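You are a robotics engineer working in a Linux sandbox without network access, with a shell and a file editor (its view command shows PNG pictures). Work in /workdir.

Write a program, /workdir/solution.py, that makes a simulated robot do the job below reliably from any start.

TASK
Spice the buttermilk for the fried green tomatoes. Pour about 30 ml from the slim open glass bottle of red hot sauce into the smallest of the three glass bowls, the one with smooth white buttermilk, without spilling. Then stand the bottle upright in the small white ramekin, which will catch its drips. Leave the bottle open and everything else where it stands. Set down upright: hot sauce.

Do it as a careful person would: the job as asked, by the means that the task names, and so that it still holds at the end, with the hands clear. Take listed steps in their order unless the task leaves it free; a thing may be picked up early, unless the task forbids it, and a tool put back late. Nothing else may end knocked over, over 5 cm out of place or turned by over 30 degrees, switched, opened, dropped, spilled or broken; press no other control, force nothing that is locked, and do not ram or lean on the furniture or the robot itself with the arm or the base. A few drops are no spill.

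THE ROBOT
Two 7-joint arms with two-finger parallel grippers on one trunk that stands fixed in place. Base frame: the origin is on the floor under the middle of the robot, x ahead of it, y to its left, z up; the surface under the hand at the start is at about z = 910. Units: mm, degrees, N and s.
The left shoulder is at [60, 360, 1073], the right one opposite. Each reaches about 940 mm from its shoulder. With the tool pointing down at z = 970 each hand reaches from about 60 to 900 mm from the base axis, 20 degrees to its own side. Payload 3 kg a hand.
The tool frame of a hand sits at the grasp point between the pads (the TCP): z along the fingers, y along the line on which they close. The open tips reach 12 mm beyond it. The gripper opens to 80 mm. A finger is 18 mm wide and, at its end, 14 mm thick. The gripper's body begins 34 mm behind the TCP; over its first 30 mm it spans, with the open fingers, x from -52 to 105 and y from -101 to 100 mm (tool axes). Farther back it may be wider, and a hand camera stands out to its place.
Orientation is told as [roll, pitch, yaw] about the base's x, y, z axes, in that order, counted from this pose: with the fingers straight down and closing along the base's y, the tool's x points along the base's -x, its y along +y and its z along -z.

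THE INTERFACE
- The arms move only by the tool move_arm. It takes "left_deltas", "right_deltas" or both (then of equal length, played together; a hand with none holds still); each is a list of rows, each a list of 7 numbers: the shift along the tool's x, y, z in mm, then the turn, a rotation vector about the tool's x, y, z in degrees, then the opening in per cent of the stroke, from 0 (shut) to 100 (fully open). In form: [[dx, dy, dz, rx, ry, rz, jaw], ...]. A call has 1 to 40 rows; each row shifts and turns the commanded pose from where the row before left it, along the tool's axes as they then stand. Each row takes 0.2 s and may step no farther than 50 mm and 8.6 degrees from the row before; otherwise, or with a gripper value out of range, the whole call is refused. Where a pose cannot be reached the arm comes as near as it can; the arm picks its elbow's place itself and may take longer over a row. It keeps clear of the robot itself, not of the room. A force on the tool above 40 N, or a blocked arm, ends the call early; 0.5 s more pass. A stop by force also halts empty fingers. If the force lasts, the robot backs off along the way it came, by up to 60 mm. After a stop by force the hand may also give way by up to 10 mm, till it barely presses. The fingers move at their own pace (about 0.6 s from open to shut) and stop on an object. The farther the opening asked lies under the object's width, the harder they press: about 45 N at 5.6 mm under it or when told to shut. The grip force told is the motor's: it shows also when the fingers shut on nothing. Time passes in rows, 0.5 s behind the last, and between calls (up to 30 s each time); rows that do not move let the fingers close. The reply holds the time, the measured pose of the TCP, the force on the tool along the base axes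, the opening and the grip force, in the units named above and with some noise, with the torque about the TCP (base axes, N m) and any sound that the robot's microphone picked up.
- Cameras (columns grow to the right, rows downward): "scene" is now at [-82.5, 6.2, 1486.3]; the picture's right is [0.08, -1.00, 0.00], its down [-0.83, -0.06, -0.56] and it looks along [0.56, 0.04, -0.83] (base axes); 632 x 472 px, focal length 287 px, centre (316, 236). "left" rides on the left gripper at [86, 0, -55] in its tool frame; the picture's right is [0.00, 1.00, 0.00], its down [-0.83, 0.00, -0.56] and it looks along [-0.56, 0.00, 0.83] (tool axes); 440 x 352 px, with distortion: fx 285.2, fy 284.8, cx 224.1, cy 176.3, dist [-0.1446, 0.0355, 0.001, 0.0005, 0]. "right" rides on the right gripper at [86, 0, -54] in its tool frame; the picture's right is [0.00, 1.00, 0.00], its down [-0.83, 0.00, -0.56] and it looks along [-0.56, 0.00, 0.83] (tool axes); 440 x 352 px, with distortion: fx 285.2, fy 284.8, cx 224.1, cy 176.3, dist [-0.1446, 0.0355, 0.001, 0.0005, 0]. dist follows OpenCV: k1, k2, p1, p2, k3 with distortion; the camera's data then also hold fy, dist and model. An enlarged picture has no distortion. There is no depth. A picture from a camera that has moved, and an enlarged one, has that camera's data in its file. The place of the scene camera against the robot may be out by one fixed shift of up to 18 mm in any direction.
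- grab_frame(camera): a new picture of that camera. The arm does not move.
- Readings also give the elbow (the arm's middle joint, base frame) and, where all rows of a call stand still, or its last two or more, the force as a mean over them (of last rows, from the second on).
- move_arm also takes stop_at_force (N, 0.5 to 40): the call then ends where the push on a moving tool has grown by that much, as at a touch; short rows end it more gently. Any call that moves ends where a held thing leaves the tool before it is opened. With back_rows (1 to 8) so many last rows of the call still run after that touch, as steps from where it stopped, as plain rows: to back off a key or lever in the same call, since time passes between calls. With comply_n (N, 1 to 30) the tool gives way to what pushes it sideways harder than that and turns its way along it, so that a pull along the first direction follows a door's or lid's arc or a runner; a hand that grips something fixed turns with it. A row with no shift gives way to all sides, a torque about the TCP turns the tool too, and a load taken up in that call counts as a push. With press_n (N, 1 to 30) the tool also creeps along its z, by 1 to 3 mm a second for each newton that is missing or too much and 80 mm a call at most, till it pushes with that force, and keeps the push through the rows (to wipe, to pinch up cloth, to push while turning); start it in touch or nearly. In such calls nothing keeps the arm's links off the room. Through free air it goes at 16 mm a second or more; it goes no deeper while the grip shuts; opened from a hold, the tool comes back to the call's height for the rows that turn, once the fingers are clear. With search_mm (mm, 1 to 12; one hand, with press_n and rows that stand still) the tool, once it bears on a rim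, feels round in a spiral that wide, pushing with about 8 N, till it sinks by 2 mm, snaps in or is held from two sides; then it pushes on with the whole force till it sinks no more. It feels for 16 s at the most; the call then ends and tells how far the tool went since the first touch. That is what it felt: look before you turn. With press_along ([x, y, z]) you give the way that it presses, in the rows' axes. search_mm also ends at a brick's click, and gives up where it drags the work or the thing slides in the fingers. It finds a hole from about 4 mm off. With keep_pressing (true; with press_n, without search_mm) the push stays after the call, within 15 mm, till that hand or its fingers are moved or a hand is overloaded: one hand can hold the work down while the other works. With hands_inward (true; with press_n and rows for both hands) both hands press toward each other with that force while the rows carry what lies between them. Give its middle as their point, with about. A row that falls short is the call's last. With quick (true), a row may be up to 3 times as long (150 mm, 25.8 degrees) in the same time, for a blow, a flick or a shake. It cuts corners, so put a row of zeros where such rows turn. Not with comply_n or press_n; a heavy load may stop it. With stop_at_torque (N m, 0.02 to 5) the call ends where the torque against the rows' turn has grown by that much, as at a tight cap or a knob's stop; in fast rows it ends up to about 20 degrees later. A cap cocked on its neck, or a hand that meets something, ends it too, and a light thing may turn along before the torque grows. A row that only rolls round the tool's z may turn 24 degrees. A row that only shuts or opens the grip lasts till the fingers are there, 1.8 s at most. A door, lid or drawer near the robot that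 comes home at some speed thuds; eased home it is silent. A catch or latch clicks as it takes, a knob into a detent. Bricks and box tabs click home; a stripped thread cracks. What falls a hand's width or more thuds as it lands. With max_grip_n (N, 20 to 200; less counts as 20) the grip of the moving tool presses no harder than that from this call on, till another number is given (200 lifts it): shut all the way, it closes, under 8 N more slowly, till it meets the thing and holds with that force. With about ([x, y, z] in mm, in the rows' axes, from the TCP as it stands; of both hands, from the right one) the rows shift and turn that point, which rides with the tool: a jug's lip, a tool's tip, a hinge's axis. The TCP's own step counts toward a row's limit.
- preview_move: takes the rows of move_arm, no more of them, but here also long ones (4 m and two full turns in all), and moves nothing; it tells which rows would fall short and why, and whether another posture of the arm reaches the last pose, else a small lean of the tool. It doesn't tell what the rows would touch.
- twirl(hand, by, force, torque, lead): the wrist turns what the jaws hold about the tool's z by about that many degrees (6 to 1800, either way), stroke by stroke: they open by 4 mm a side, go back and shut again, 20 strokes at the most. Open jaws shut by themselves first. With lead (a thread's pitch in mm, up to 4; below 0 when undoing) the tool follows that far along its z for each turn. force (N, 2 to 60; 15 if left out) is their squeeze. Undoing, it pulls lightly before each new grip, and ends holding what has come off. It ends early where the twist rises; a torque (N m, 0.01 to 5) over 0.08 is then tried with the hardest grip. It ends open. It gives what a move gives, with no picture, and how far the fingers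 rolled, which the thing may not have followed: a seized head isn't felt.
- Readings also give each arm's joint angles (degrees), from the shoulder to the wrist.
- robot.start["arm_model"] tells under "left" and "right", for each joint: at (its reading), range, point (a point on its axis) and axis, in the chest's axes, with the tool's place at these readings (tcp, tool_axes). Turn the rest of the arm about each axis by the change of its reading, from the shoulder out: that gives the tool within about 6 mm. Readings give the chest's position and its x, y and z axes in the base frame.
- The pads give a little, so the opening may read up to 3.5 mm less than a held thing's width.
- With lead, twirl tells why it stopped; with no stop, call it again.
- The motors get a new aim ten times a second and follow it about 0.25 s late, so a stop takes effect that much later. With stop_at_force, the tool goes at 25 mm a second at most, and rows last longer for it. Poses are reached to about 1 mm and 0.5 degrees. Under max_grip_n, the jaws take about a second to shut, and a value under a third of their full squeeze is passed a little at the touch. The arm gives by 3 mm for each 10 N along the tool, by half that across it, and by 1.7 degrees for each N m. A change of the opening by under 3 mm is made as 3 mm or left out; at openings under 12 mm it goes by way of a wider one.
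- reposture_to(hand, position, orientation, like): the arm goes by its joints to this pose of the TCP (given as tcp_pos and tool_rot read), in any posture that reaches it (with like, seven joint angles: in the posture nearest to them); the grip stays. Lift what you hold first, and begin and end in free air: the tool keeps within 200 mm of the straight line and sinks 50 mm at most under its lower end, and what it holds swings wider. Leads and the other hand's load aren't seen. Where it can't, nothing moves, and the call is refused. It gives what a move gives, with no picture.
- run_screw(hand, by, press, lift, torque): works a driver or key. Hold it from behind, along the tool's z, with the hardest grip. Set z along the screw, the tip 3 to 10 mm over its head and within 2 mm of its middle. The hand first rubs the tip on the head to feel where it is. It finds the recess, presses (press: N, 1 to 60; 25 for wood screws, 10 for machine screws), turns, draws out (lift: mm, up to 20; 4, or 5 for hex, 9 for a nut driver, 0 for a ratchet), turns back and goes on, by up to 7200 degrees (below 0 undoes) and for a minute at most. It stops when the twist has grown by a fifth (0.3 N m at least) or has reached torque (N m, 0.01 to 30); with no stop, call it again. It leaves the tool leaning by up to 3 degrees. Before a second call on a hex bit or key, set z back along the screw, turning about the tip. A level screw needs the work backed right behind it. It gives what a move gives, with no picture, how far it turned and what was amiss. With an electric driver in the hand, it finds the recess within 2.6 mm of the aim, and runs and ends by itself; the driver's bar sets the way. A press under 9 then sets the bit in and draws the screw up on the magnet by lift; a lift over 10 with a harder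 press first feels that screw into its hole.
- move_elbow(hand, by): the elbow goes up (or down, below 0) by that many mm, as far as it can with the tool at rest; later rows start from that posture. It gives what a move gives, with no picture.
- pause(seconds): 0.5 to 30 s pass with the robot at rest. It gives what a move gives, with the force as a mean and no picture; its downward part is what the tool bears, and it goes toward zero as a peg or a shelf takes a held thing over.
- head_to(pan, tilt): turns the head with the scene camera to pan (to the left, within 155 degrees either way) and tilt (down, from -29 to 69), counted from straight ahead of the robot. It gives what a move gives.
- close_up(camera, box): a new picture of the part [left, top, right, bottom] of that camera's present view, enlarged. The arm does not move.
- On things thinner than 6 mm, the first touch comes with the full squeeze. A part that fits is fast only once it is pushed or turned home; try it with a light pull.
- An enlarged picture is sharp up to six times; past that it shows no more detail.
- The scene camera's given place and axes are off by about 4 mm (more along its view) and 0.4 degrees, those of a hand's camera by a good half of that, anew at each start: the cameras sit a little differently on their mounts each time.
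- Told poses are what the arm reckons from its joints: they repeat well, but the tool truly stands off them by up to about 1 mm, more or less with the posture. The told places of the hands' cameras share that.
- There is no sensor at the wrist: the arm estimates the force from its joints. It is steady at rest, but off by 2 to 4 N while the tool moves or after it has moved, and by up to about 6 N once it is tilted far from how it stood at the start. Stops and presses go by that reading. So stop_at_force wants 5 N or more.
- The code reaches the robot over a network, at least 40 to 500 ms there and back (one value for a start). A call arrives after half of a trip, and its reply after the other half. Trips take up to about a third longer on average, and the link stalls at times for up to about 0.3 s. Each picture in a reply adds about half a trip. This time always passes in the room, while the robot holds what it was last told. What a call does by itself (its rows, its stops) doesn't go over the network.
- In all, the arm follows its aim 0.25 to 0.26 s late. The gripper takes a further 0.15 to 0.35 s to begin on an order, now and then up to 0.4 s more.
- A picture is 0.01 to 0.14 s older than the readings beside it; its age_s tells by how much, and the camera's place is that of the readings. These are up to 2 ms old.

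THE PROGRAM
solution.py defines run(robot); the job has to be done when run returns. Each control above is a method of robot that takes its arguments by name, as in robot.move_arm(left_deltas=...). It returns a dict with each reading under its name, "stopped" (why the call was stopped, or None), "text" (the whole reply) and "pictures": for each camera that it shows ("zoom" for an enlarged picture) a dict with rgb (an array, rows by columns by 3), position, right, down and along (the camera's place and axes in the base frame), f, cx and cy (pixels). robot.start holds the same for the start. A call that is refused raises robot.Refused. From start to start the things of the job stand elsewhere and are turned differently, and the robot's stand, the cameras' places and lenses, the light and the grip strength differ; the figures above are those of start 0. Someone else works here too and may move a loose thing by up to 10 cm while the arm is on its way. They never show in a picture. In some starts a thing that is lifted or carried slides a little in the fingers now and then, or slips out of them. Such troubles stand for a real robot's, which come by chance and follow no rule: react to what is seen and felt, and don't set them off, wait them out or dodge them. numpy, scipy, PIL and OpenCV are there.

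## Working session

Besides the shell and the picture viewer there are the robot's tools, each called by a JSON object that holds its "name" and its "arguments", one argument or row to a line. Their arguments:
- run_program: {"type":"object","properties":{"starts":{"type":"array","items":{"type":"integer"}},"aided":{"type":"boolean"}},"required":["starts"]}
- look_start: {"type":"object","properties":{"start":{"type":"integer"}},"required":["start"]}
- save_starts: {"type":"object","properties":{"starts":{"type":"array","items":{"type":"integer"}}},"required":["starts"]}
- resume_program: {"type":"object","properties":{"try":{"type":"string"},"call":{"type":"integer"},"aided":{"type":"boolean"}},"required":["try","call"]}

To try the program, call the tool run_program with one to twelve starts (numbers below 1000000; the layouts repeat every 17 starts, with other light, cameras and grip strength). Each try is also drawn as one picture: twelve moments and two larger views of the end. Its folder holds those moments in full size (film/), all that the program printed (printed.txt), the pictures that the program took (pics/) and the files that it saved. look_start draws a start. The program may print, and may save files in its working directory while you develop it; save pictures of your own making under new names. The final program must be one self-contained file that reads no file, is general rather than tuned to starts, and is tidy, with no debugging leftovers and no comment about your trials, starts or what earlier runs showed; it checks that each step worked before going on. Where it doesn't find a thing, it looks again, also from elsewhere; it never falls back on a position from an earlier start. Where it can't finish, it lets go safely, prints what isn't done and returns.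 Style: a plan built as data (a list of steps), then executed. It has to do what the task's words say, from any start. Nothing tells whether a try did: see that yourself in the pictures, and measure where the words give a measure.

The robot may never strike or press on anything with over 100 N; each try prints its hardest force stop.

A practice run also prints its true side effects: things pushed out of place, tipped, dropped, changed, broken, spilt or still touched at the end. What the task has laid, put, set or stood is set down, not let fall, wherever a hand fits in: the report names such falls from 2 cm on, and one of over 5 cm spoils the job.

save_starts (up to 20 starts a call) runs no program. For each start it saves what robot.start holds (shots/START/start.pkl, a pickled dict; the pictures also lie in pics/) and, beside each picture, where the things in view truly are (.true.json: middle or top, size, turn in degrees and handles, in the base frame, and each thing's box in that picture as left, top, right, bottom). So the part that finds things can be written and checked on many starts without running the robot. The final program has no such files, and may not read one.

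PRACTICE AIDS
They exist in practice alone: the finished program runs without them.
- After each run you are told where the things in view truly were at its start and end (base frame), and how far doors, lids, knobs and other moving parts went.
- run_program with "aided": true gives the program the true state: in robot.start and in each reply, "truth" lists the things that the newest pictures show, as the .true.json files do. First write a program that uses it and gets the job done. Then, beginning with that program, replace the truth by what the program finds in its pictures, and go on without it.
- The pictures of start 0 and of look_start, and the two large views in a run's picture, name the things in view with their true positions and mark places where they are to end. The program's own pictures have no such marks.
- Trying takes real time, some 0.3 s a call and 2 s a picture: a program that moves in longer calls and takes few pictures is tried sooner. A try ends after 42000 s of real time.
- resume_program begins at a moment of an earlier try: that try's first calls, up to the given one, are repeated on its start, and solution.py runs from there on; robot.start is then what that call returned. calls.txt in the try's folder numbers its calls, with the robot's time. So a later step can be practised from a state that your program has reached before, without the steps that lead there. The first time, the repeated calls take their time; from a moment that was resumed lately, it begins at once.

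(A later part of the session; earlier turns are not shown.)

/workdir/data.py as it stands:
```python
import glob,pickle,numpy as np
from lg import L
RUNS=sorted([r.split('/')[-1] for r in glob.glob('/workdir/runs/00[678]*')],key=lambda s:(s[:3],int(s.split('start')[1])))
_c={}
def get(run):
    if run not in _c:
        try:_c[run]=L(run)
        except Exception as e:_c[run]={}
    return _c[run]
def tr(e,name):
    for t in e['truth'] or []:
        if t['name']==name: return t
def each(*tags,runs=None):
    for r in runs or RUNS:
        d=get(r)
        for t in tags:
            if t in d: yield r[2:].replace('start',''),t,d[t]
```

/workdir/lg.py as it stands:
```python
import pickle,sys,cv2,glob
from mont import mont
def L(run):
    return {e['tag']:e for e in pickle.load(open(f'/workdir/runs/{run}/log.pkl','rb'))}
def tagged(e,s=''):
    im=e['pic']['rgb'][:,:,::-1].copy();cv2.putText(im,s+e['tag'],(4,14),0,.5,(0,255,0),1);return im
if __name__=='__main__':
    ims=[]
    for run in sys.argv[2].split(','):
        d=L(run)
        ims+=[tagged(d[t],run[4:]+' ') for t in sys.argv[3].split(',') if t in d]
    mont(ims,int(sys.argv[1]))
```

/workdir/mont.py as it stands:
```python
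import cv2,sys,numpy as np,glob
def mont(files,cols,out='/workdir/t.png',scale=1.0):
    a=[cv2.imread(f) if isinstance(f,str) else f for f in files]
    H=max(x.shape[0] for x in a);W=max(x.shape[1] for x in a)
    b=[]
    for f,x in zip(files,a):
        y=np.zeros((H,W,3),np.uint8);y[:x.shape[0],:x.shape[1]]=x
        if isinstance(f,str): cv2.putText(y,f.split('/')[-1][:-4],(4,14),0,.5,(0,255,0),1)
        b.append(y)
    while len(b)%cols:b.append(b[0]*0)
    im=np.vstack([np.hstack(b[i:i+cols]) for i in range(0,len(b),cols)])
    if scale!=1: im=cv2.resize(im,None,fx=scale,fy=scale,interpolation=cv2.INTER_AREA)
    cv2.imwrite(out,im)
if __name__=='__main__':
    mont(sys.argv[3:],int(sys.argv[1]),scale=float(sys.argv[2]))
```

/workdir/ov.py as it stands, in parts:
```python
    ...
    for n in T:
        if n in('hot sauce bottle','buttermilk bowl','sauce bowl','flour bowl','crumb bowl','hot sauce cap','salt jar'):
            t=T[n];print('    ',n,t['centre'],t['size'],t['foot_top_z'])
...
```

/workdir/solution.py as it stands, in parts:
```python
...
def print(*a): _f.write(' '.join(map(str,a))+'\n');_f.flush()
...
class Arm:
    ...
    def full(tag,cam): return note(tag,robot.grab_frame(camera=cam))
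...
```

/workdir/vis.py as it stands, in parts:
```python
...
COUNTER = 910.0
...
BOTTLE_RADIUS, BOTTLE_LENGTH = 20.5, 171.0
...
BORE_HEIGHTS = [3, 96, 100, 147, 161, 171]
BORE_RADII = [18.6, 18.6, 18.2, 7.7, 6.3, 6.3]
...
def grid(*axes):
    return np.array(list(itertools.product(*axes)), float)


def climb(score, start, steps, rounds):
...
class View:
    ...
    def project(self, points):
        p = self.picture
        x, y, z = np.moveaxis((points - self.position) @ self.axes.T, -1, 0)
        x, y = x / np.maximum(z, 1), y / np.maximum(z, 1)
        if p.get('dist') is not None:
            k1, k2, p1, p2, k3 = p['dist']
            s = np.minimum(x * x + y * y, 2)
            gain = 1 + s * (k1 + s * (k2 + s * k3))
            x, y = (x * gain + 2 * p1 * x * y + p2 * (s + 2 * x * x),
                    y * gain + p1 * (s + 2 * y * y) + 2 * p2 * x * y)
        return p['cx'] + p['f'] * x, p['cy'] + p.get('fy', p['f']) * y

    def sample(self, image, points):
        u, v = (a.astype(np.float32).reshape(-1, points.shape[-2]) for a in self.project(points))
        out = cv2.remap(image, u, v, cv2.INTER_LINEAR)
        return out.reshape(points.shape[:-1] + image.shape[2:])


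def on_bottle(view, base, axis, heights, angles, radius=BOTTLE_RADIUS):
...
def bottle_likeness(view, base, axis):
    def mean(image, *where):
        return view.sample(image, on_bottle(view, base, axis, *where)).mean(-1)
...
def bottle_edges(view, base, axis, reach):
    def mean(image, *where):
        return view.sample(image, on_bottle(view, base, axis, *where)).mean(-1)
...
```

```bash
cd /workdir && cat >> vis.py <<'E'


GRIP_HEIGHT, GRIP_PITCH = 72.0, 10.0


def held_pose(tcp, tool, grips):
    height, out, lean = np.atleast_2d(grips).T[:, :, None]
    angle = np.radians(GRIP_PITCH - lean)
    axis = np.cos(angle) * tool[:, 0] - np.sin(angle) * tool[:, 2]
    ahead = np.cross(axis, tool[:, 1])
    return tcp + out * ahead - height * axis, axis


def held_bottle(view, tcp, tool):
    grips = grid(np.arange(45, 150, 4), np.arange(-16, 17, 4), np.arange(-20, 21, 5))
    best = grips[np.argmax(bottle_likeness(view, *held_pose(tcp, tool, grips)))]
    best, _ = climb(lambda g, s: bottle_edges(view, *held_pose(tcp, tool, g), max(4 * s, 1.2)),
                    best, (1.5, 1.5, 2), 4)
    return best, float(bottle_likeness(view, *held_pose(tcp, tool, best))[0])


def level_curve(view, base, axis):
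    levels = np.arange(45, 150, 0.25)
    bore = np.interp(levels, BORE_HEIGHTS, BORE_RADII)
    far = np.linspace(125, 235, 23)
    inner, outer = (view.sample(view.red, on_bottle(view, base, axis, levels + d, far, bore))
                    .reshape(len(levels), -1) for d in (-1.5, 1.5))
    edge = np.sort(inner - outer, 1)[:, 3:-6].mean(1)
    return levels, edge


def volume(level):
    h = np.arange(BORE_HEIGHTS[0], BOTTLE_LENGTH, 0.25)
    area = np.pi * np.interp(h, BORE_HEIGHTS, BORE_RADII) ** 2
    return float(area[h < level].sum() * 0.25 / 1000)
E
cat > t2.py <<'E'
from data import *
from vis import *
from mont import mont
import time,sys
np.set_printoptions(precision=1,suppress=True,linewidth=200)
ims=[]
def draw(v,base,axis,lv,s=''):
    im=v.picture['rgb'][...,::-1].copy()
    im=cv2.resize(im,None,fx=2,fy=2,interpolation=cv2.INTER_CUBIC)
    def dots(P,c):
        u,w=v.project(P)
        for a,b in zip(u.ravel(),w.ravel()): cv2.circle(im,(int(a*2+1),int(b*2+1)),1,c,-1)
    dots(on_bottle(v,base,axis,(27,32,83,88),np.linspace(-85,85,12)),(255,255,0))
    dots(on_bottle(v,base,axis,(171,),np.linspace(0,360,12),8.2),(255,255,0))
    dots(on_bottle(v,base,axis,(lv,),np.linspace(0,360,25),np.interp(lv,BORE_HEIGHTS,BORE_RADII)),(0,255,0))
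    u,w=v.project(base+axis*90);u=int(np.clip(u[0]*2,130,750));w=int(np.clip(w[0]*2,200,500))
    im=im[w-200:w+200,u-130:u+130].copy();cv2.putText(im,s,(2,14),0,.5,(255,255,255),1)
    return im
if __name__=='__main__':
 for r in RUNS[2:]:
  for n,t,e in each('lift','lift2','u0_obs','u1_obs','u2_obs',runs=[r]):
    b=tr(e,'hot sauce bottle')
    if not b: continue
    v=View(e['pic']);t0=time.time();P,R=e['left']
    g,s=held_bottle(v,P,R)
    base,axis=held_pose(P,R,g)
    lv,ed=level_curve(v,base,axis);i=np.argmax(ed);o=ed[np.abs(lv-lv[i])>4].max()
    print(n,t,g,round(s,2),'err',(base+85.5*axis)[0]-b['centre'],b['tilt'],'level',lv[i],round(volume(lv[i]),1),round(ed[i]),round(o))
    if t[0]=='u': ims.append(draw(v,base,axis,lv[i],n+t))
 mont(ims[:16],8,out='a.png');mont(ims[16:],8,out='b.png')
E
python3 t2.py
```

```text
7_1 lift [79.5  1.9  0.2] 0.63 err [0.2 0.  2.3] 1 level 111.0 115.3 50 7
7_1 u0_obs [79.8  2.1 -0.5] 0.78 err [-0.1 -0.3  2. ] 1 level 110.5 114.9 67 1
7_1 u1_obs [80.2  1.7 -0.8] 0.76 err [-0.2  0.3  1.9] 1 level 93.25 98.1 47 3
7_1 u2_obs [80.2  1.9 -1. ] 0.78 err [ 0.2 -0.1  2.4] 0 level 77.5 81.0 28 7
7_3 lift [86.4  0.6 -1.2] 0.67 err [-0.8 -0.5 -3.9] 0 level 131.0 127.0 52 7
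7_3 u0_obs [127.1   2.6   5.5] 0.62 err [ 0.1 -1.9 -1.2] 8 level 124.0 123.7 33 7
7_3 u1_obs [137.1   0.6   6. ] 0.63 err [ 0.1 -0.6 -2.3] 6 level 126.5 125.0 30 6
7_3 u2_obs [ 45. -16. -20.] 0.0 err [ 6107.1 -5587.7 61205.8] 174 level 45.0 45.6 0 0
7_5 lift [86.2  5.1  0.8] 0.58 err [ 2.8  1.  -4.4] 0 level 126.5 125.0 64 10
7_5 u0_obs [86.9  4.6 -1.8] 0.7 err [ 2.7 -1.  -2.6] 0 level 124.0 123.7 95 2
7_5 u1_obs [89.3  5.2 -4. ] 0.72 err [ 2.2  0.6 -3.6] 2 level 95.5 100.5 61 3
7_5 u2_obs [89.5  5.4 -4. ] 0.73 err [ 1.2  0.1 -3.3] 2 level 92.0 96.7 60 3
7_6 lift [85.8  6.4  0.2] 0.64 err [ 3.6  1.9 -4.9] 1 level 135.25 128.5 60 10
7_6 u0_obs [83.4  6.1 -1.5] 0.77 err [ 3.8 -0.8 -1. ] 0 level 132.5 127.5 83 2
7_6 u1_obs [84.   5.9 -1.2] 0.77 err [ 3.   0.2 -1.5] 1 level 93.25 98.1 56 3
7_6 u2_obs [84.6  5.5 -1.5] 0.76 err [ 2.9 -0.  -2.1] 1 level 74.75 78.0 24 6
7_7 lift [81.4  0.8 -2. ] 0.6 err [-1.  -0.5  1. ] 0 level 123.5 123.5 59 8
7_7 u0_obs [81.8  0.9 -2. ] 0.71 err [-1.1 -0.9 -0. ] 0 level 121.75 122.5 76 1
7_7 u1_obs [82.3  0.6 -2. ] 0.71 err [-0.8  0.  -0.7] 0 level 95.75 100.8 53 2
7_7 u2_obs [82.3  0.6 -2. ] 0.7 err [-0.7 -0.2 -0.5] 0 level 81.25 85.0 29 6
7_8 lift [81.4  4.5  0.2] 0.6 err [1.6 1.5 0.9] 0 level 122.75 123.1 49 5
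7_8 u0_obs [79.2  5.7 -0.8] 0.72 err [ 3.2 -0.3  3.1] 0 level 121.5 122.4 75 3
7_8 u1_obs [80.1  5.7 -0.8] 0.73 err [3.4 0.4 3. ] 0 level 93.75 98.6 56 2
7_8 u2_obs [81.1  5.4 -1. ] 0.72 err [2.2 1.5 0.9] 0 level 76.25 79.6 27 5
8_9 lift [127.2 -10.1  -8. ] 0.15 err [-1.5 -0.1 18.5] 1 level 80.25 84.0 15 13
8_9 lift2 [81.8  1.1 -0.8] 0.82 err [ 1.4 -0.6  3.9] 0 level 97.75 103.0 56 2
8_9 u0_obs [77.8  3.1 -0.5] 0.74 err [ 2.9 -1.6  7. ] 0 level 96.25 101.4 59 5
8_9 u1_obs [78.7  2.5 -0.5] 0.72 err [ 2.8 -1.3  6.5] 0 level 85.0 89.1 38 7
8_10 lift [74.5  1.3 -0.8] 0.77 err [ 0.5  0.1 -2.6] 0 level 118.75 120.8 59 3
8_10 u0_obs [75.2  0.  -1.5] 0.69 err [-0.5 -0.3 -3.5] 0 level 118.75 120.8 69 2
8_10 u1_obs [75.8 -0.4 -1.2] 0.7 err [-0.5  0.2 -4.1] 0 level 90.25 94.8 49 2
8_11 lift [73.8  1.9 -0.2] 0.78 err [ 2.5  0.3 -1.5] 1 level 111.5 115.7 67 3
8_11 u0_obs [72.8  2.7 -1. ] 0.69 err [ 2.6 -0.4 -0.6] 0 level 110.75 115.1 73 2
8_11 u1_obs [73.3  2.1 -0.8] 0.7 err [ 1.9 -0.3 -1.2] 0 level 87.25 91.6 44 8
8_12 lift [70.5  4.2 -0.5] 0.78 err [4.3 1.2 1.4] 1 level 88.75 93.2 78 1
8_12 u0_obs [68.4  4.8 -1. ] 0.75 err [5.2 0.1 2.7] 1 level 89.0 93.5 78 1
8_12 u1_obs [69.2  4.2 -1.2] 0.74 err [4.2 0.4 2.3] 0 level 84.75 88.9 44 7
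8_13 lift [75.9 -0.8 -2.2] 0.7 err [-1.  -0.8 -3.5] 0 level 119.75 121.4 51 1
8_13 u0_obs [76.   0.  -1.5] 0.57 err [ 0.2  0.5 -3.9] 1 level 118.0 120.3 67 3
8_13 u1_obs [74.7  0.8 -1.2] 0.59 err [ 0.1 -0.7 -2.4] 0 level 84.5 88.6 30 9
8_14 lift [73.4 -0.6 -1. ] 0.77 err [-0.9 -0.1 -1.6] 0 level 121.25 122.2 64 1
8_14 u0_obs [73.8 -0.4 -1.5] 0.69 err [-0.5  0.1 -1.7] 0 level 121.0 122.1 74 2
8_14 u1_obs [74.1 -0.8 -1. ] 0.71 err [-0.7  0.  -2.3] 0 level 84.75 88.9 39 9
8_15 lift [73.4  3.  -0.5] 0.75 err [ 2.1  1.5 -1.2] 0 level 90.0 94.6 72 1
8_15 u0_obs [73.9  3.1 -1.2] 0.66 err [ 2.6 -0.5 -0.6] 0 level 90.5 95.1 78 0
8_15 u1_obs [74.1  2.8 -1.2] 0.67 err [ 1.9 -0.2 -0.6] 0 level 86.25 90.5 46 8
8_16 lift [84.8  2.3 -1.8] 0.78 err [1.9 0.3 1.6] 0 level 124.0 123.7 63 3
8_16 lift2 [69.9  1.7 -0.8] 0.76 err [2.3 0.2 2.6] 0 level 123.5 123.5 60 3
8_16 u0_obs [68.   2.5 -1. ] 0.72 err [ 2.6 -0.4  4. ] 0 level 122.25 122.8 73 2
8_16 u1_obs [68.6  2.1 -0.8] 0.72 err [2.2 0.4 3.3] 0 level 88.25 92.7 43 2
8_20 lift [111.5  -2.5  -0.8] 0.53 err [-2.4 -0.9  5. ] 0 level 120.5 121.8 50 4
8_20 lift2 [84.2 -2.7 -1. ] 0.78 err [-2.3 -0.1  3.8] 0 level 121.75 122.5 55 3
8_20 u0_obs [82.8 -2.2 -0.5] 0.69 err [-2.   0.3  4.7] 0 level 120.5 121.8 72 3
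8_20 u1_obs [83.8 -1.9 -0.5] 0.69 err [-1.7  0.5  4. ] 0 level 86.75 91.0 32 8
8_37 lift [118.4   0.1   0.8] 0.11 err [-0.   0.9 34.9] 0 level 67.25 69.8 12 3
8_37 lift2 [90.4 -1.1  0.2] 0.72 err [-0.5 -0.1 -5.9] 1 level 123.0 123.2 59 6
8_37 u0_obs [90.9 -3.4 -2. ] 0.72 err [-3.8 -0.1 -7.7] 0 level 122.5 122.9 69 4
8_37 u1_obs [91.6 -3.6 -2. ] 0.72 err [-3.1  0.6 -7.4] 1 level 92.0 96.7 46 3
```

View /workdir/a.png

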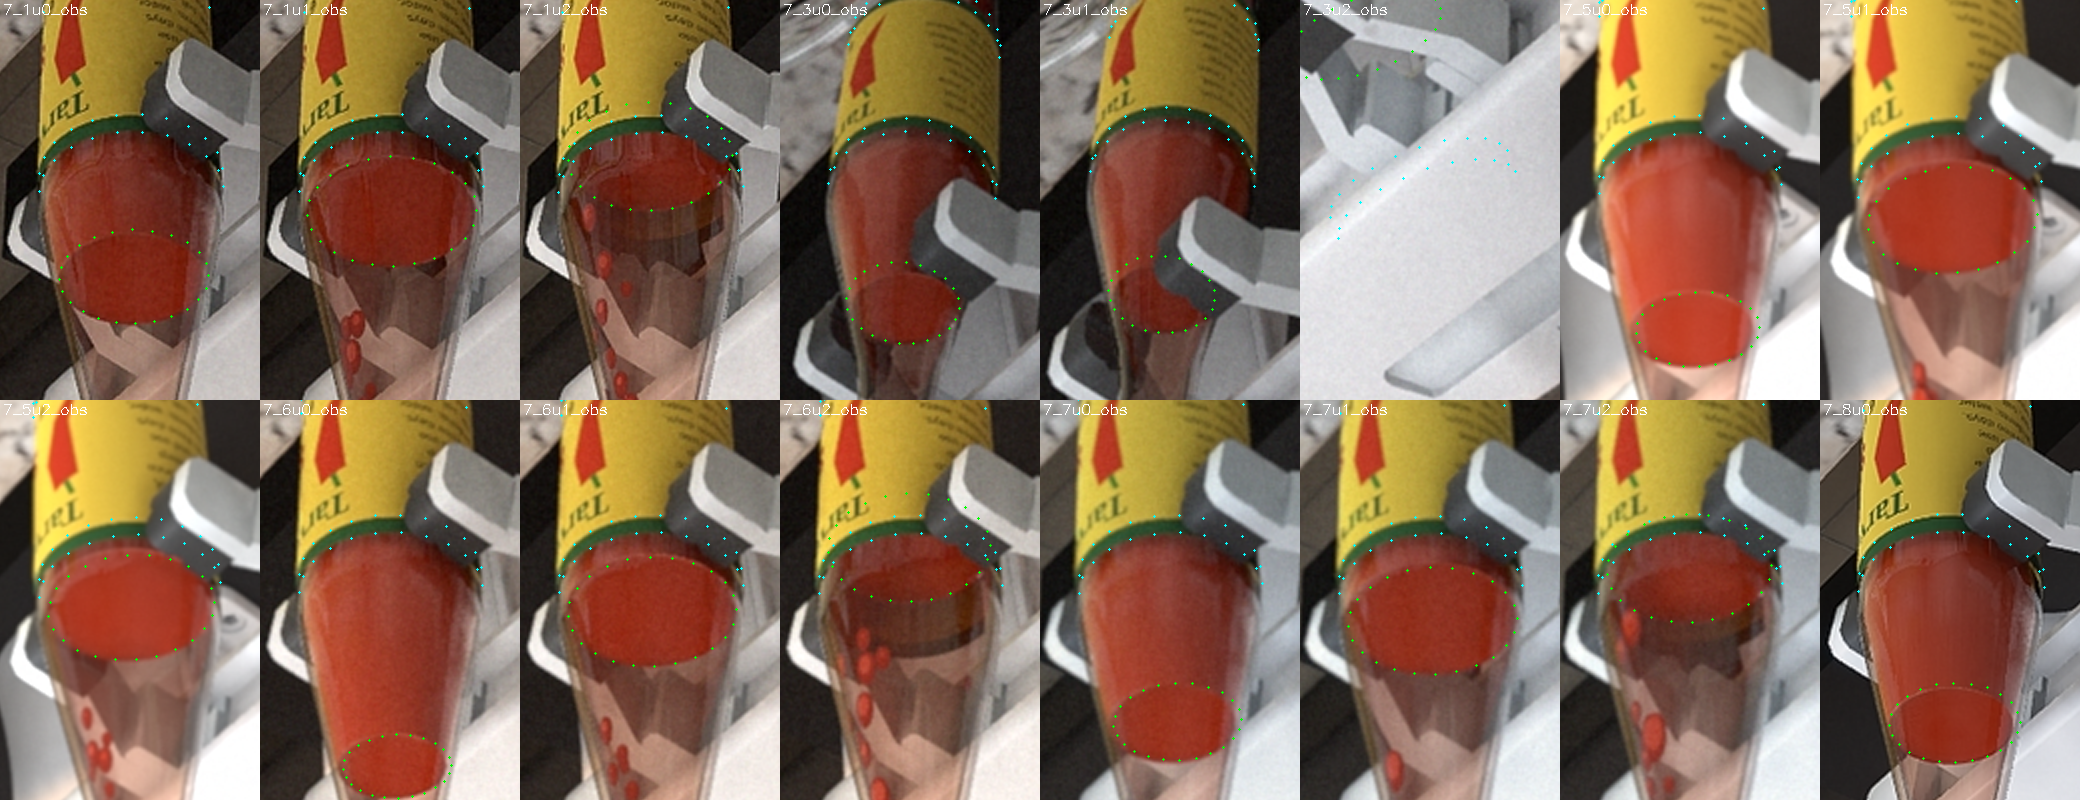

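```bash
cd /workdir && python3 - <<'E'
from data import *
from vis import *
from mont import mont
ims=[]
for r in ['007_start5','008_start14','008_start37']:
  for n,t,e in each('scene','sceneR','obs0','obs3',runs=[r]):
    v=View(e['pic']);m=tr(get(r)['scene'],'buttermilk bowl')['centre']
    xs=m[0]+np.arange(170,-190,-1.);ys=m[1]+np.arange(160,-320,-1.)
    X=np.stack([*np.meshgrid(xs,ys,indexing='ij'),np.full((len(xs),len(ys)),953.)],-1)
    im=v.sample(e['pic']['rgb'],X)[...,::-1].copy()
    ims.append(im)
mont(ims,4)
E
```

```text
(no output)
```

View /workdir/t.png

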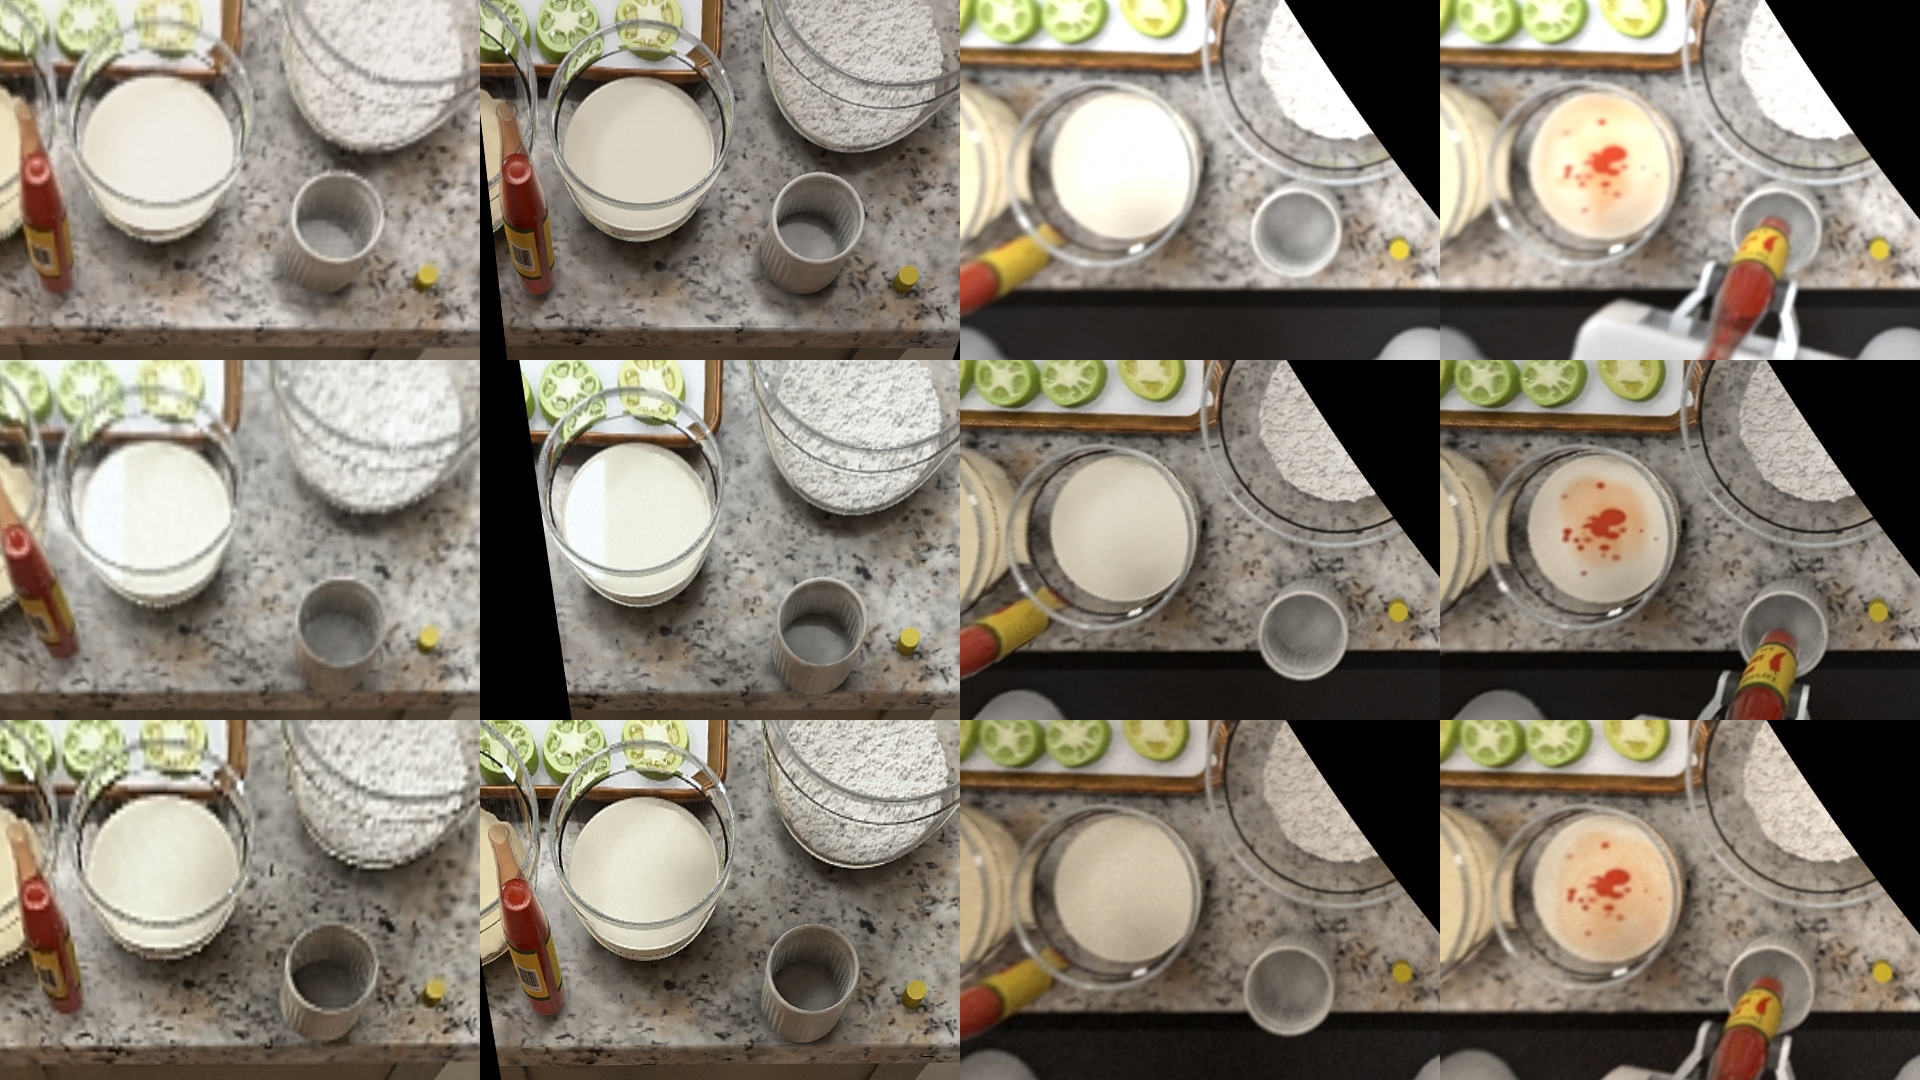

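```bash
cd /workdir && cat > t3.py <<'E'
from data import *
from vis import *
np.set_printoptions(precision=1,suppress=True,linewidth=200)
def circle(centres,z,radii,n=48):
    r,a=grid(radii,np.arange(n)*2*np.pi/n).T
    ring=np.c_[r*np.cos(a),r*np.sin(a),np.zeros(len(r))]
    c=np.atleast_2d(centres)
    return np.c_[c,np.full(len(c),z)][:,None]+ring
if __name__=='__main__':
  # profile of grey across the radius, by height
  for name,zs,rs in (('buttermilk bowl',(945,950,955,960),np.arange(64,82,1.)),('sauce bowl',(955,),np.arange(33,52,1.)),('buttermilk bowl',(986,),np.arange(76,92,1.))):
    print(name,rs)
    for z in zs:
        acc=[];offs=[]
        for n,t,e in each('obs0',runs=RUNS[2:]):
            v=View(e['pic']);c=np.array(tr(e,name)['centre'][:2]);g=np.log(v.grey+5)
            G=c+grid(*[np.arange(-10,10.1,1)]*2)
            S=v.sample(g,circle(G,z,rs)).reshape(len(G),len(rs),-1).mean(-1)
            k=np.argmax((np.diff(S,axis=1)**2).sum(1));acc.append(S[k]-S[k].max());offs.append(G[k]-c)
        print(z,np.mean(acc,0)*10,np.mean(offs,0),np.std(offs,0))
E
python3 t3.py
```

```text
buttermilk bowl [64. 65. 66. 67. 68. 69. 70. 71. 72. 73. 74. 75. 76. 77. 78. 79. 80. 81.]
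945 [ 0.  -0.1 -0.2 -0.3 -0.3 -0.3 -0.4 -0.4 -0.6 -1.  -1.5 -2.2 -3.  -3.7 -4.5 -5.2 -5.7 -6.1] [1.4 1. ] [2.4 2.5]
950 [ 0.  -0.1 -0.2 -0.2 -0.2 -0.3 -0.3 -0.5 -0.8 -1.4 -2.1 -2.8 -3.6 -4.3 -5.  -5.6 -5.9 -6.1] [ 2.4 -2. ] [2.5 2.4]
955 [ 0.  -0.1 -0.1 -0.1 -0.2 -0.2 -0.4 -0.7 -1.2 -1.9 -2.7 -3.4 -4.2 -4.9 -5.5 -5.8 -6.  -6. ] [ 3.6 -5.1] [2.5 2.4]
960 [-0.  -0.1 -0.1 -0.1 -0.2 -0.3 -0.6 -1.1 -1.8 -2.5 -3.3 -4.1 -4.8 -5.4 -5.8 -5.9 -6.  -5.9] [ 4.7 -7.9] [2.6 2. ]
sauce bowl [33. 34. 35. 36. 37. 38. 39. 40. 41. 42. 43. 44. 45. 46. 47. 48. 49. 50. 51.]
955 [-3.8 -3.7 -3.5 -3.3 -3.1 -2.8 -2.2 -1.4 -0.6 -0.  -0.1 -0.9 -2.1 -3.7 -5.1 -6.1 -6.8 -7.1 -7.3] [2.9 0.9] [2.4 2.7]
buttermilk bowl [76. 77. 78. 79. 80. 81. 82. 83. 84. 85. 86. 87. 88. 89. 90. 91.]
986 [-1.5 -1.4 -1.2 -1.1 -0.9 -0.8 -0.6 -0.4 -0.4 -0.6 -1.1 -1.6 -2.1 -2.5 -2.8 -3. ] [ 3.5 -4.6] [2.5 2.8]
```

```bash
cd /workdir && cat >> vis.py <<'E'


MILK_RADIUS, MILK_DEPTH = 75.5, 37.0
RAMEKIN_RADIUS, RAMEKIN_HEIGHT = 42.5, 45.0


def circles(view, image, centres, z, radii, count=36):
    r, a = grid(radii, np.arange(count) * 2 * np.pi / count).T
    centres = np.atleast_2d(centres)
    points = np.c_[centres, np.full(len(centres), z)][:, None] + np.c_[r * np.cos(a), r * np.sin(a), 0 * r]
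    values = view.sample(image, points)
    return values.reshape(len(centres), len(radii), count, *image.shape[2:])


def milk_likeness(view, centres):
    z = COUNTER + MILK_DEPTH
    light = np.log(view.rgb + 6)
    inner, outer = np.moveaxis(circles(view, light[..., 0], centres, z, (MILK_RADIUS - 5, MILK_RADIUS + 5)), 1, 0)
    edge = (np.clip(inner - outer, -0.2, 0.4) * (outer > 0)).mean(-1) / 0.4
    face = circles(view, light, centres, z, (25, 45, 62), 24)
    rough = np.median(np.abs(np.diff(face[..., 0], axis=2)), (1, 2))
    r, g, b = np.median(face, (1, 2)).T
    return edge, rough, r, g, b


def ramekin_likeness(view, centres):
    z = COUNTER + RAMEKIN_HEIGHT
    light = np.log(view.grey + 6)
    inner, rim, outer = np.moveaxis(circles(view, light, centres, z, RAMEKIN_RADIUS + np.array([-5.5, 0, 5.5])), 1, 0)
    ridge = np.clip(np.minimum(rim - inner, rim - outer), -0.15, 0.15).mean(-1) / 0.15
    return ridge
E
cat > t3.py <<'E'
from data import *
from vis import *
import time
np.set_printoptions(precision=2,suppress=True,linewidth=200)
G=grid(np.arange(200,700,4),np.arange(-450,450,4))
for tag in ('scene','obs0','obs2'):
  print(tag)
  for n,t,e in each(tag,runs=RUNS[2:]):
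    v=View(e['pic']);t0=time.time()
    ed,ro,r,g,b=milk_likeness(v,G);c=np.array(tr(e,'buttermilk bowl')['centre'][:2])
    near=np.linalg.norm(G-c,axis=1)<45
    i=np.argmax(np.where(near,ed,-1));j=np.argmax(np.where(~near,ed,-1))
    print(n,'milk',G[i]-c,np.array([ed[i],ro[i]*10,r[i]-g[i],g[i]-b[i]]),'2nd',G[j]-c,np.array([ed[j],ro[j]*10,r[j]-g[j],g[j]-b[j]]),end=' ')
    ed=ramekin_likeness(v,G);c=np.array(tr(e,'sauce bowl')['centre'][:2])
    near=np.linalg.norm(G-c,axis=1)<35
    i=np.argmax(np.where(near,ed,-1));j=np.argmax(np.where(~near,ed,-1))
    print('ram',G[i]-c,round(ed[i],2),G[j]-c,round(ed[j],2),round(time.time()-t0,1))
E
python3 t3.py
```

```text
scene
7_1 milk [18. -1.] [0.73 0.02 0.   0.  ] 2nd [ 22. 195.] [0.46 0.12 0.05 0.14] ram [15. -6.] 0.35 [-133. -246.] 0.06 0.6
7_3 milk [20.  1.] [0.66 0.01 0.03 0.07] 2nd [-52. 393.] [0.44 0.3  0.27 0.45] ram [13.  2.] 0.12 [245. 154.] 0.06 0.4
7_5 milk [24.  3.] [0.75 0.03 0.01 0.04] 2nd [  96. -217.] [0.46 0.39 0.02 0.03] ram [19. -2.] 0.69 [-61. 498.] 0.08 0.4
7_6 milk [20.  9.] [0.8  0.02 0.01 0.08] 2nd [-52. 393.] [0.49 0.35 0.25 0.49] ram [19.  8.] 0.35 [-25. 468.] 0.07 0.4
7_7 milk [ 2. -1.] [ 0.79  0.05 -0.02  0.03] 2nd [  6. 203.] [0.49 0.13 0.03 0.13] ram [ 1. -6.] 0.64 [201. 162.] 0.11 0.4
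7_8 milk [ 2. 15.] [ 0.79  0.03 -0.02  0.  ] 2nd [  78. -205.] [ 0.46  0.53 -0.04 -0.01] ram [4. 9.] 0.46 [-140.  601.] 0.09 0.4
8_9 milk [4. 5.] [ 0.76  0.04 -0.03  0.01] 2nd [  76. -211.] [ 0.45  0.47 -0.03 -0.02] ram [1. 5.] 0.37 [-115. -207.] 0.07 0.4
8_10 milk [18. -5.] [0.74 0.1  0.01 0.08] 2nd [ 18. 191.] [0.5  0.12 0.06 0.18] ram [18. -7.] 0.67 [ 194. -243.] 0.03 0.4
8_11 milk [24.  1.] [0.74 0.04 0.02 0.07] 2nd [-52. 389.] [0.49 0.37 0.25 0.45] ram [20.  0.] 0.17 [-52. 496.] 0.09 0.4
8_12 milk [24. 11.] [0.79 0.05 0.02 0.08] 2nd [48. 23.] [0.52 0.07 0.01 0.08] ram [20. 10.] 0.27 [-124. -202.] 0.07 0.4
8_13 milk [-2. -7.] [ 0.83  0.06 -0.04  0.02] 2nd [-74. 377.] [0.52 0.38 0.16 0.41] ram [ 0. -7.] 0.89 [212. 157.] 0.1 0.4
8_14 milk [16.  7.] [ 0.78  0.04 -0.01  0.04] 2nd [ 12. 207.] [0.51 0.08 0.05 0.18] ram [19.  2.] -0.08 [247. 170.] 0.06 0.4
8_15 milk [34.  7.] [0.71 0.02 0.04 0.1 ] 2nd [ 38. 219.] [0.45 0.07 0.09 0.21] ram [26.  5.] -0.01 [ 250. -203.] 0.04 0.4
8_16 milk [14. 11.] [0.79 0.09 0.02 0.08] 2nd [ 22. 211.] [0.51 0.15 0.07 0.21] ram [12.  6.] 0.12 [ 140. -262.] 0.03 0.4
8_20 milk [12.  1.] [0.71 0.04 0.02 0.06] 2nd [ 16. 209.] [0.43 0.09 0.07 0.17] ram [ 5. -2.] -0.08 [ -35. -274.] 0.05 0.4
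8_37 milk [24. -3.] [0.78 0.09 0.01 0.08] 2nd [ 16. 201.] [0.48 0.08 0.04 0.2 ] ram [21. -6.] 0.07 [ -87. -234.] 0.07 0.4
obs0
7_1 milk [2. 3.] [0.91 0.14 0.04 0.09] 2nd [ -2. 195.] [0.61 0.16 0.09 0.19] ram [3. 2.] 0.7 [  -9. -202.] 0.11 0.6
7_3 milk [ 4. -3.] [0.92 0.15 0.03 0.07] 2nd [  0. 189.] [0.59 0.17 0.07 0.17] ram [ 5. -2.] 0.78 [  29. -198.] 0.15 0.5
7_5 milk [ 4. -1.] [0.87 0.01 0.   0.02] 2nd [  4. 191.] [0.57 0.11 0.07 0.16] ram [ 7. -2.] 0.76 [  -5. -186.] 0.15 0.5
7_6 milk [ 4. -3.] [0.9  0.12 0.05 0.1 ] 2nd [  4. 189.] [0.59 0.1  0.1  0.21] ram [7. 0.] 0.83 [375.   0.] 0.07 0.6
7_7 milk [ 2. -1.] [ 0.9   0.11 -0.01  0.04] 2nd [-278.  119.] [ 0.57  0.56 -0.02 -0.02] ram [1. 2.] 0.62 [241. 146.] 0.09 0.5
7_8 milk [2. 3.] [0.93 0.11 0.01 0.05] 2nd [ -2. 195.] [0.62 0.11 0.06 0.14] ram [4. 5.] 0.88 [   8. -171.] 0.11 0.5
8_9 milk [0. 5.] [0.92 0.16 0.05 0.09] 2nd [ -4. 197.] [0.61 0.09 0.09 0.18] ram [1. 5.] 0.71 [261. 361.] 0.08 0.5
8_10 milk [ 2. -5.] [0.91 0.12 0.02 0.09] 2nd [  2. 191.] [0.6  0.09 0.06 0.18] ram [ 6. -3.] 0.56 [346.  53.] 0.07 0.5
8_11 milk [ 4. -3.] [0.91 0.09 0.03 0.1 ] 2nd [  4. 189.] [0.6  0.11 0.07 0.19] ram [4. 0.] 0.71 [112. -64.] 0.08 0.5
8_12 milk [8. 3.] [0.89 0.1  0.09 0.13] 2nd [  4. 195.] [0.58 0.1  0.13 0.23] ram [8. 2.] 0.92 [ 24. 226.] 0.06 0.5
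8_13 milk [ 2. -3.] [ 0.91  0.15 -0.06 -0.01] 2nd [  2. 189.] [ 0.61  0.16 -0.01  0.08] ram [8. 1.] 0.69 [  20. -183.] 0.08 0.5
8_14 milk [ 4. -1.] [0.89 0.11 0.04 0.1 ] 2nd [  0. 191.] [0.6  0.11 0.08 0.21] ram [3. 2.] 0.64 [267. 146.] 0.08 0.7
8_15 milk [ 6. -1.] [ 0.91  0.05 -0.    0.1 ] 2nd [  2. 191.] [0.6  0.1  0.04 0.2 ] ram [6. 1.] 0.84 [  18. -199.] 0.07 0.5
8_16 milk [2. 3.] [0.91 0.12 0.02 0.1 ] 2nd [ -2. 195.] [0.59 0.11 0.06 0.2 ] ram [4. 2.] 0.83 [  16. -182.] 0.08 0.5
8_20 milk [-4.  1.] [0.9  0.09 0.02 0.07] 2nd [ -8. 197.] [0.59 0.1  0.06 0.18] ram [-3.  6.] 0.65 [257. 130.] 0.09 0.5
8_37 milk [ 0. -7.] [0.91 0.14 0.07 0.13] 2nd [  0. 189.] [0.6  0.13 0.11 0.24] ram [ 5. -2.] 0.82 [  25. -198.] 0.1 0.6
obs2
7_1 milk [2. 3.] [0.91 0.21 0.18 0.18] 2nd [  2. 195.] [0.61 0.12 0.09 0.19] ram [3. 2.] 0.81 [-209.  -42.] 0.1 0.5
7_3 milk [ 4. -2.] [0.92 0.12 0.02 0.06] 2nd [  0. 190.] [0.61 0.15 0.07 0.16] ram [ 5. -2.] 0.84 [  29. -198.] 0.15 0.5
7_5 milk [ 4. -1.] [0.87 0.07 0.13 0.18] 2nd [  4. 191.] [0.62 0.03 0.05 0.16] ram [ 7. -2.] 0.79 [  -5. -186.] 0.15 0.5
7_6 milk [ 4. -3.] [0.85 0.16 0.23 0.24] 2nd [  4. 189.] [0.6  0.11 0.1  0.21] ram [7. 0.] 0.8 [-81.  84.] 0.07 0.5
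7_7 milk [ 2. -1.] [0.81 0.18 0.12 0.12] 2nd [ -2. 195.] [0.56 0.11 0.04 0.15] ram [1. 2.] 0.71 [   1. -178.] 0.08 0.5
7_8 milk [2. 3.] [0.9  0.18 0.15 0.16] 2nd [ -2. 195.] [0.61 0.09 0.05 0.14] ram [4. 5.] 0.89 [   8. -171.] 0.08 0.5
8_9 milk [0. 5.] [0.91 0.24 0.13 0.19] 2nd [ -4. 197.] [0.62 0.09 0.09 0.18] ram [1. 5.] 0.62 [  21. -179.] 0.08 0.5
8_10 milk [ 2. -1.] [0.89 0.15 0.13 0.19] 2nd [  2. 191.] [0.61 0.09 0.06 0.19] ram [2. 1.] 0.55 [238. 161.] 0.07 0.6
8_11 milk [4. 1.] [0.91 0.15 0.12 0.18] 2nd [  4. 189.] [0.58 0.07 0.07 0.19] ram [4. 0.] 0.72 [112. -64.] 0.09 0.5
8_12 milk [8. 3.] [0.92 0.17 0.12 0.13] 2nd [  4. 195.] [0.58 0.08 0.14 0.23] ram [8. 2.] 0.94 [   0. -174.] 0.07 0.4
8_13 milk [6. 1.] [ 0.89  0.19 -0.    0.05] 2nd [  2. 189.] [ 0.6   0.11 -0.02  0.08] ram [4. 1.] 0.65 [  20. -183.] 0.08 0.5
8_14 milk [ 4. -1.] [0.92 0.2  0.16 0.14] 2nd [  4. 191.] [0.61 0.1  0.09 0.21] ram [3. 2.] 0.7 [331.  26.] 0.08 0.5
8_15 milk [ 6. -1.] [0.92 0.2  0.02 0.1 ] 2nd [  2. 191.] [0.6  0.1  0.04 0.21] ram [6. 1.] 0.86 [  18. -199.] 0.1 0.4
8_16 milk [2. 3.] [0.88 0.17 0.13 0.17] 2nd [  2. 199.] [0.61 0.09 0.07 0.2 ] ram [4. 2.] 0.83 [  16. -182.] 0.07 0.4
8_20 milk [-4.  5.] [0.89 0.19 0.09 0.13] 2nd [ -8. 197.] [0.6  0.12 0.07 0.18] ram [-3.  6.] 0.62 [  21. -194.] 0.11 0.5
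8_37 milk [ 4. -3.] [0.91 0.17 0.16 0.24] 2nd [  0. 185.] [0.61 0.12 0.11 0.23] ram [ 5. -2.] 0.75 [261. 122.] 0.08 0.5
```

```bash
cd /workdir && sed -i "s/return p\['cx'\] + p\['f'\] \* x, p\['cy'\] + p.get('fy', p\['f'\]) \* y/return p['cx'] - 0.5 + p['f'] * x, p['cy'] - 0.5 + p.get('fy', p['f']) * y/" vis.py && python3 - <<'E'
from data import *
from vis import *
np.set_printoptions(precision=1,suppress=True,linewidth=200)
for r in RUNS:
    first={};mv={}
    for t,e in get(r).items():
        for o in e['truth'] or []:
            if 'centre' not in o or 'slice' in o['name'] or o['name']=='hot sauce bottle': continue
            first.setdefault(o['name'],np.array(o['centre']))
            d=np.linalg.norm(first[o['name']]-o['centre'])
            if d>3: mv[o['name']]=(t,round(d))
    if mv: print(r,mv)
print(sorted(first))
for name in ('buttermilk bowl','crumb bowl','flour bowl'):
  for z in (935,945,955):
    rs=np.arange(60,106,2.);acc=[];offs=[]
    for n,t,e in each('obs0',runs=RUNS[2:]):
        v=View(e['pic']);c=np.array(tr(e,name)['centre'][:2]);g=np.log(v.rgb[...,0]+5)
        G=c+grid(*[np.arange(-14,14.1,1)]*2)
        S=circles(v,g,G,z,rs).mean(-1)
        k=np.argmax((np.diff(S,axis=1)**2).sum(1));acc.append(S[k]-S[k].max());offs.append(G[k]-c)
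    a=np.mean(acc,0);d=np.diff(a);print(name,z,'edge at',rs[np.argmin(d)]+1,round(d.min(),2),np.mean(offs,0),np.std(offs,0))
E
```

```text
['baking tray', 'buttermilk bowl', 'crumb bowl', 'dial thermometer', 'dredging fork', 'flour bowl', 'hot sauce cap', 'paper towel', 'salt jar', 'salt jar cap', 'sauce bowl', 'teaspoon', 'whisk']
buttermilk bowl 935 edge at 79.0 -0.15 [-0.8  7.9] [2.5 2.6]
buttermilk bowl 945 edge at 77.0 -0.15 [1.1 1.5] [2.6 2.5]
buttermilk bowl 955 edge at 75.0 -0.15 [ 2.8 -3.8] [2.8 4.9]
crumb bowl 935 edge at 85.0 -0.11 [1.6 2.1] [2.7 3.1]
crumb bowl 945 edge at 83.0 -0.11 [ 3.5 -8.6] [2.6 2.9]
crumb bowl 955 edge at 79.0 -0.09 [  5.1 -14. ] [2.4 0. ]
flour bowl 935 edge at 101.0 -0.03 [ 13.2 -13.8] [1.2 0.4]
flour bowl 945 edge at 99.0 -0.02 [ 12.4 -13.9] [3.2 0.5]
flour bowl 955 edge at 89.0 -0.02 [  7.9 -13.3] [5.5 1.4]
```

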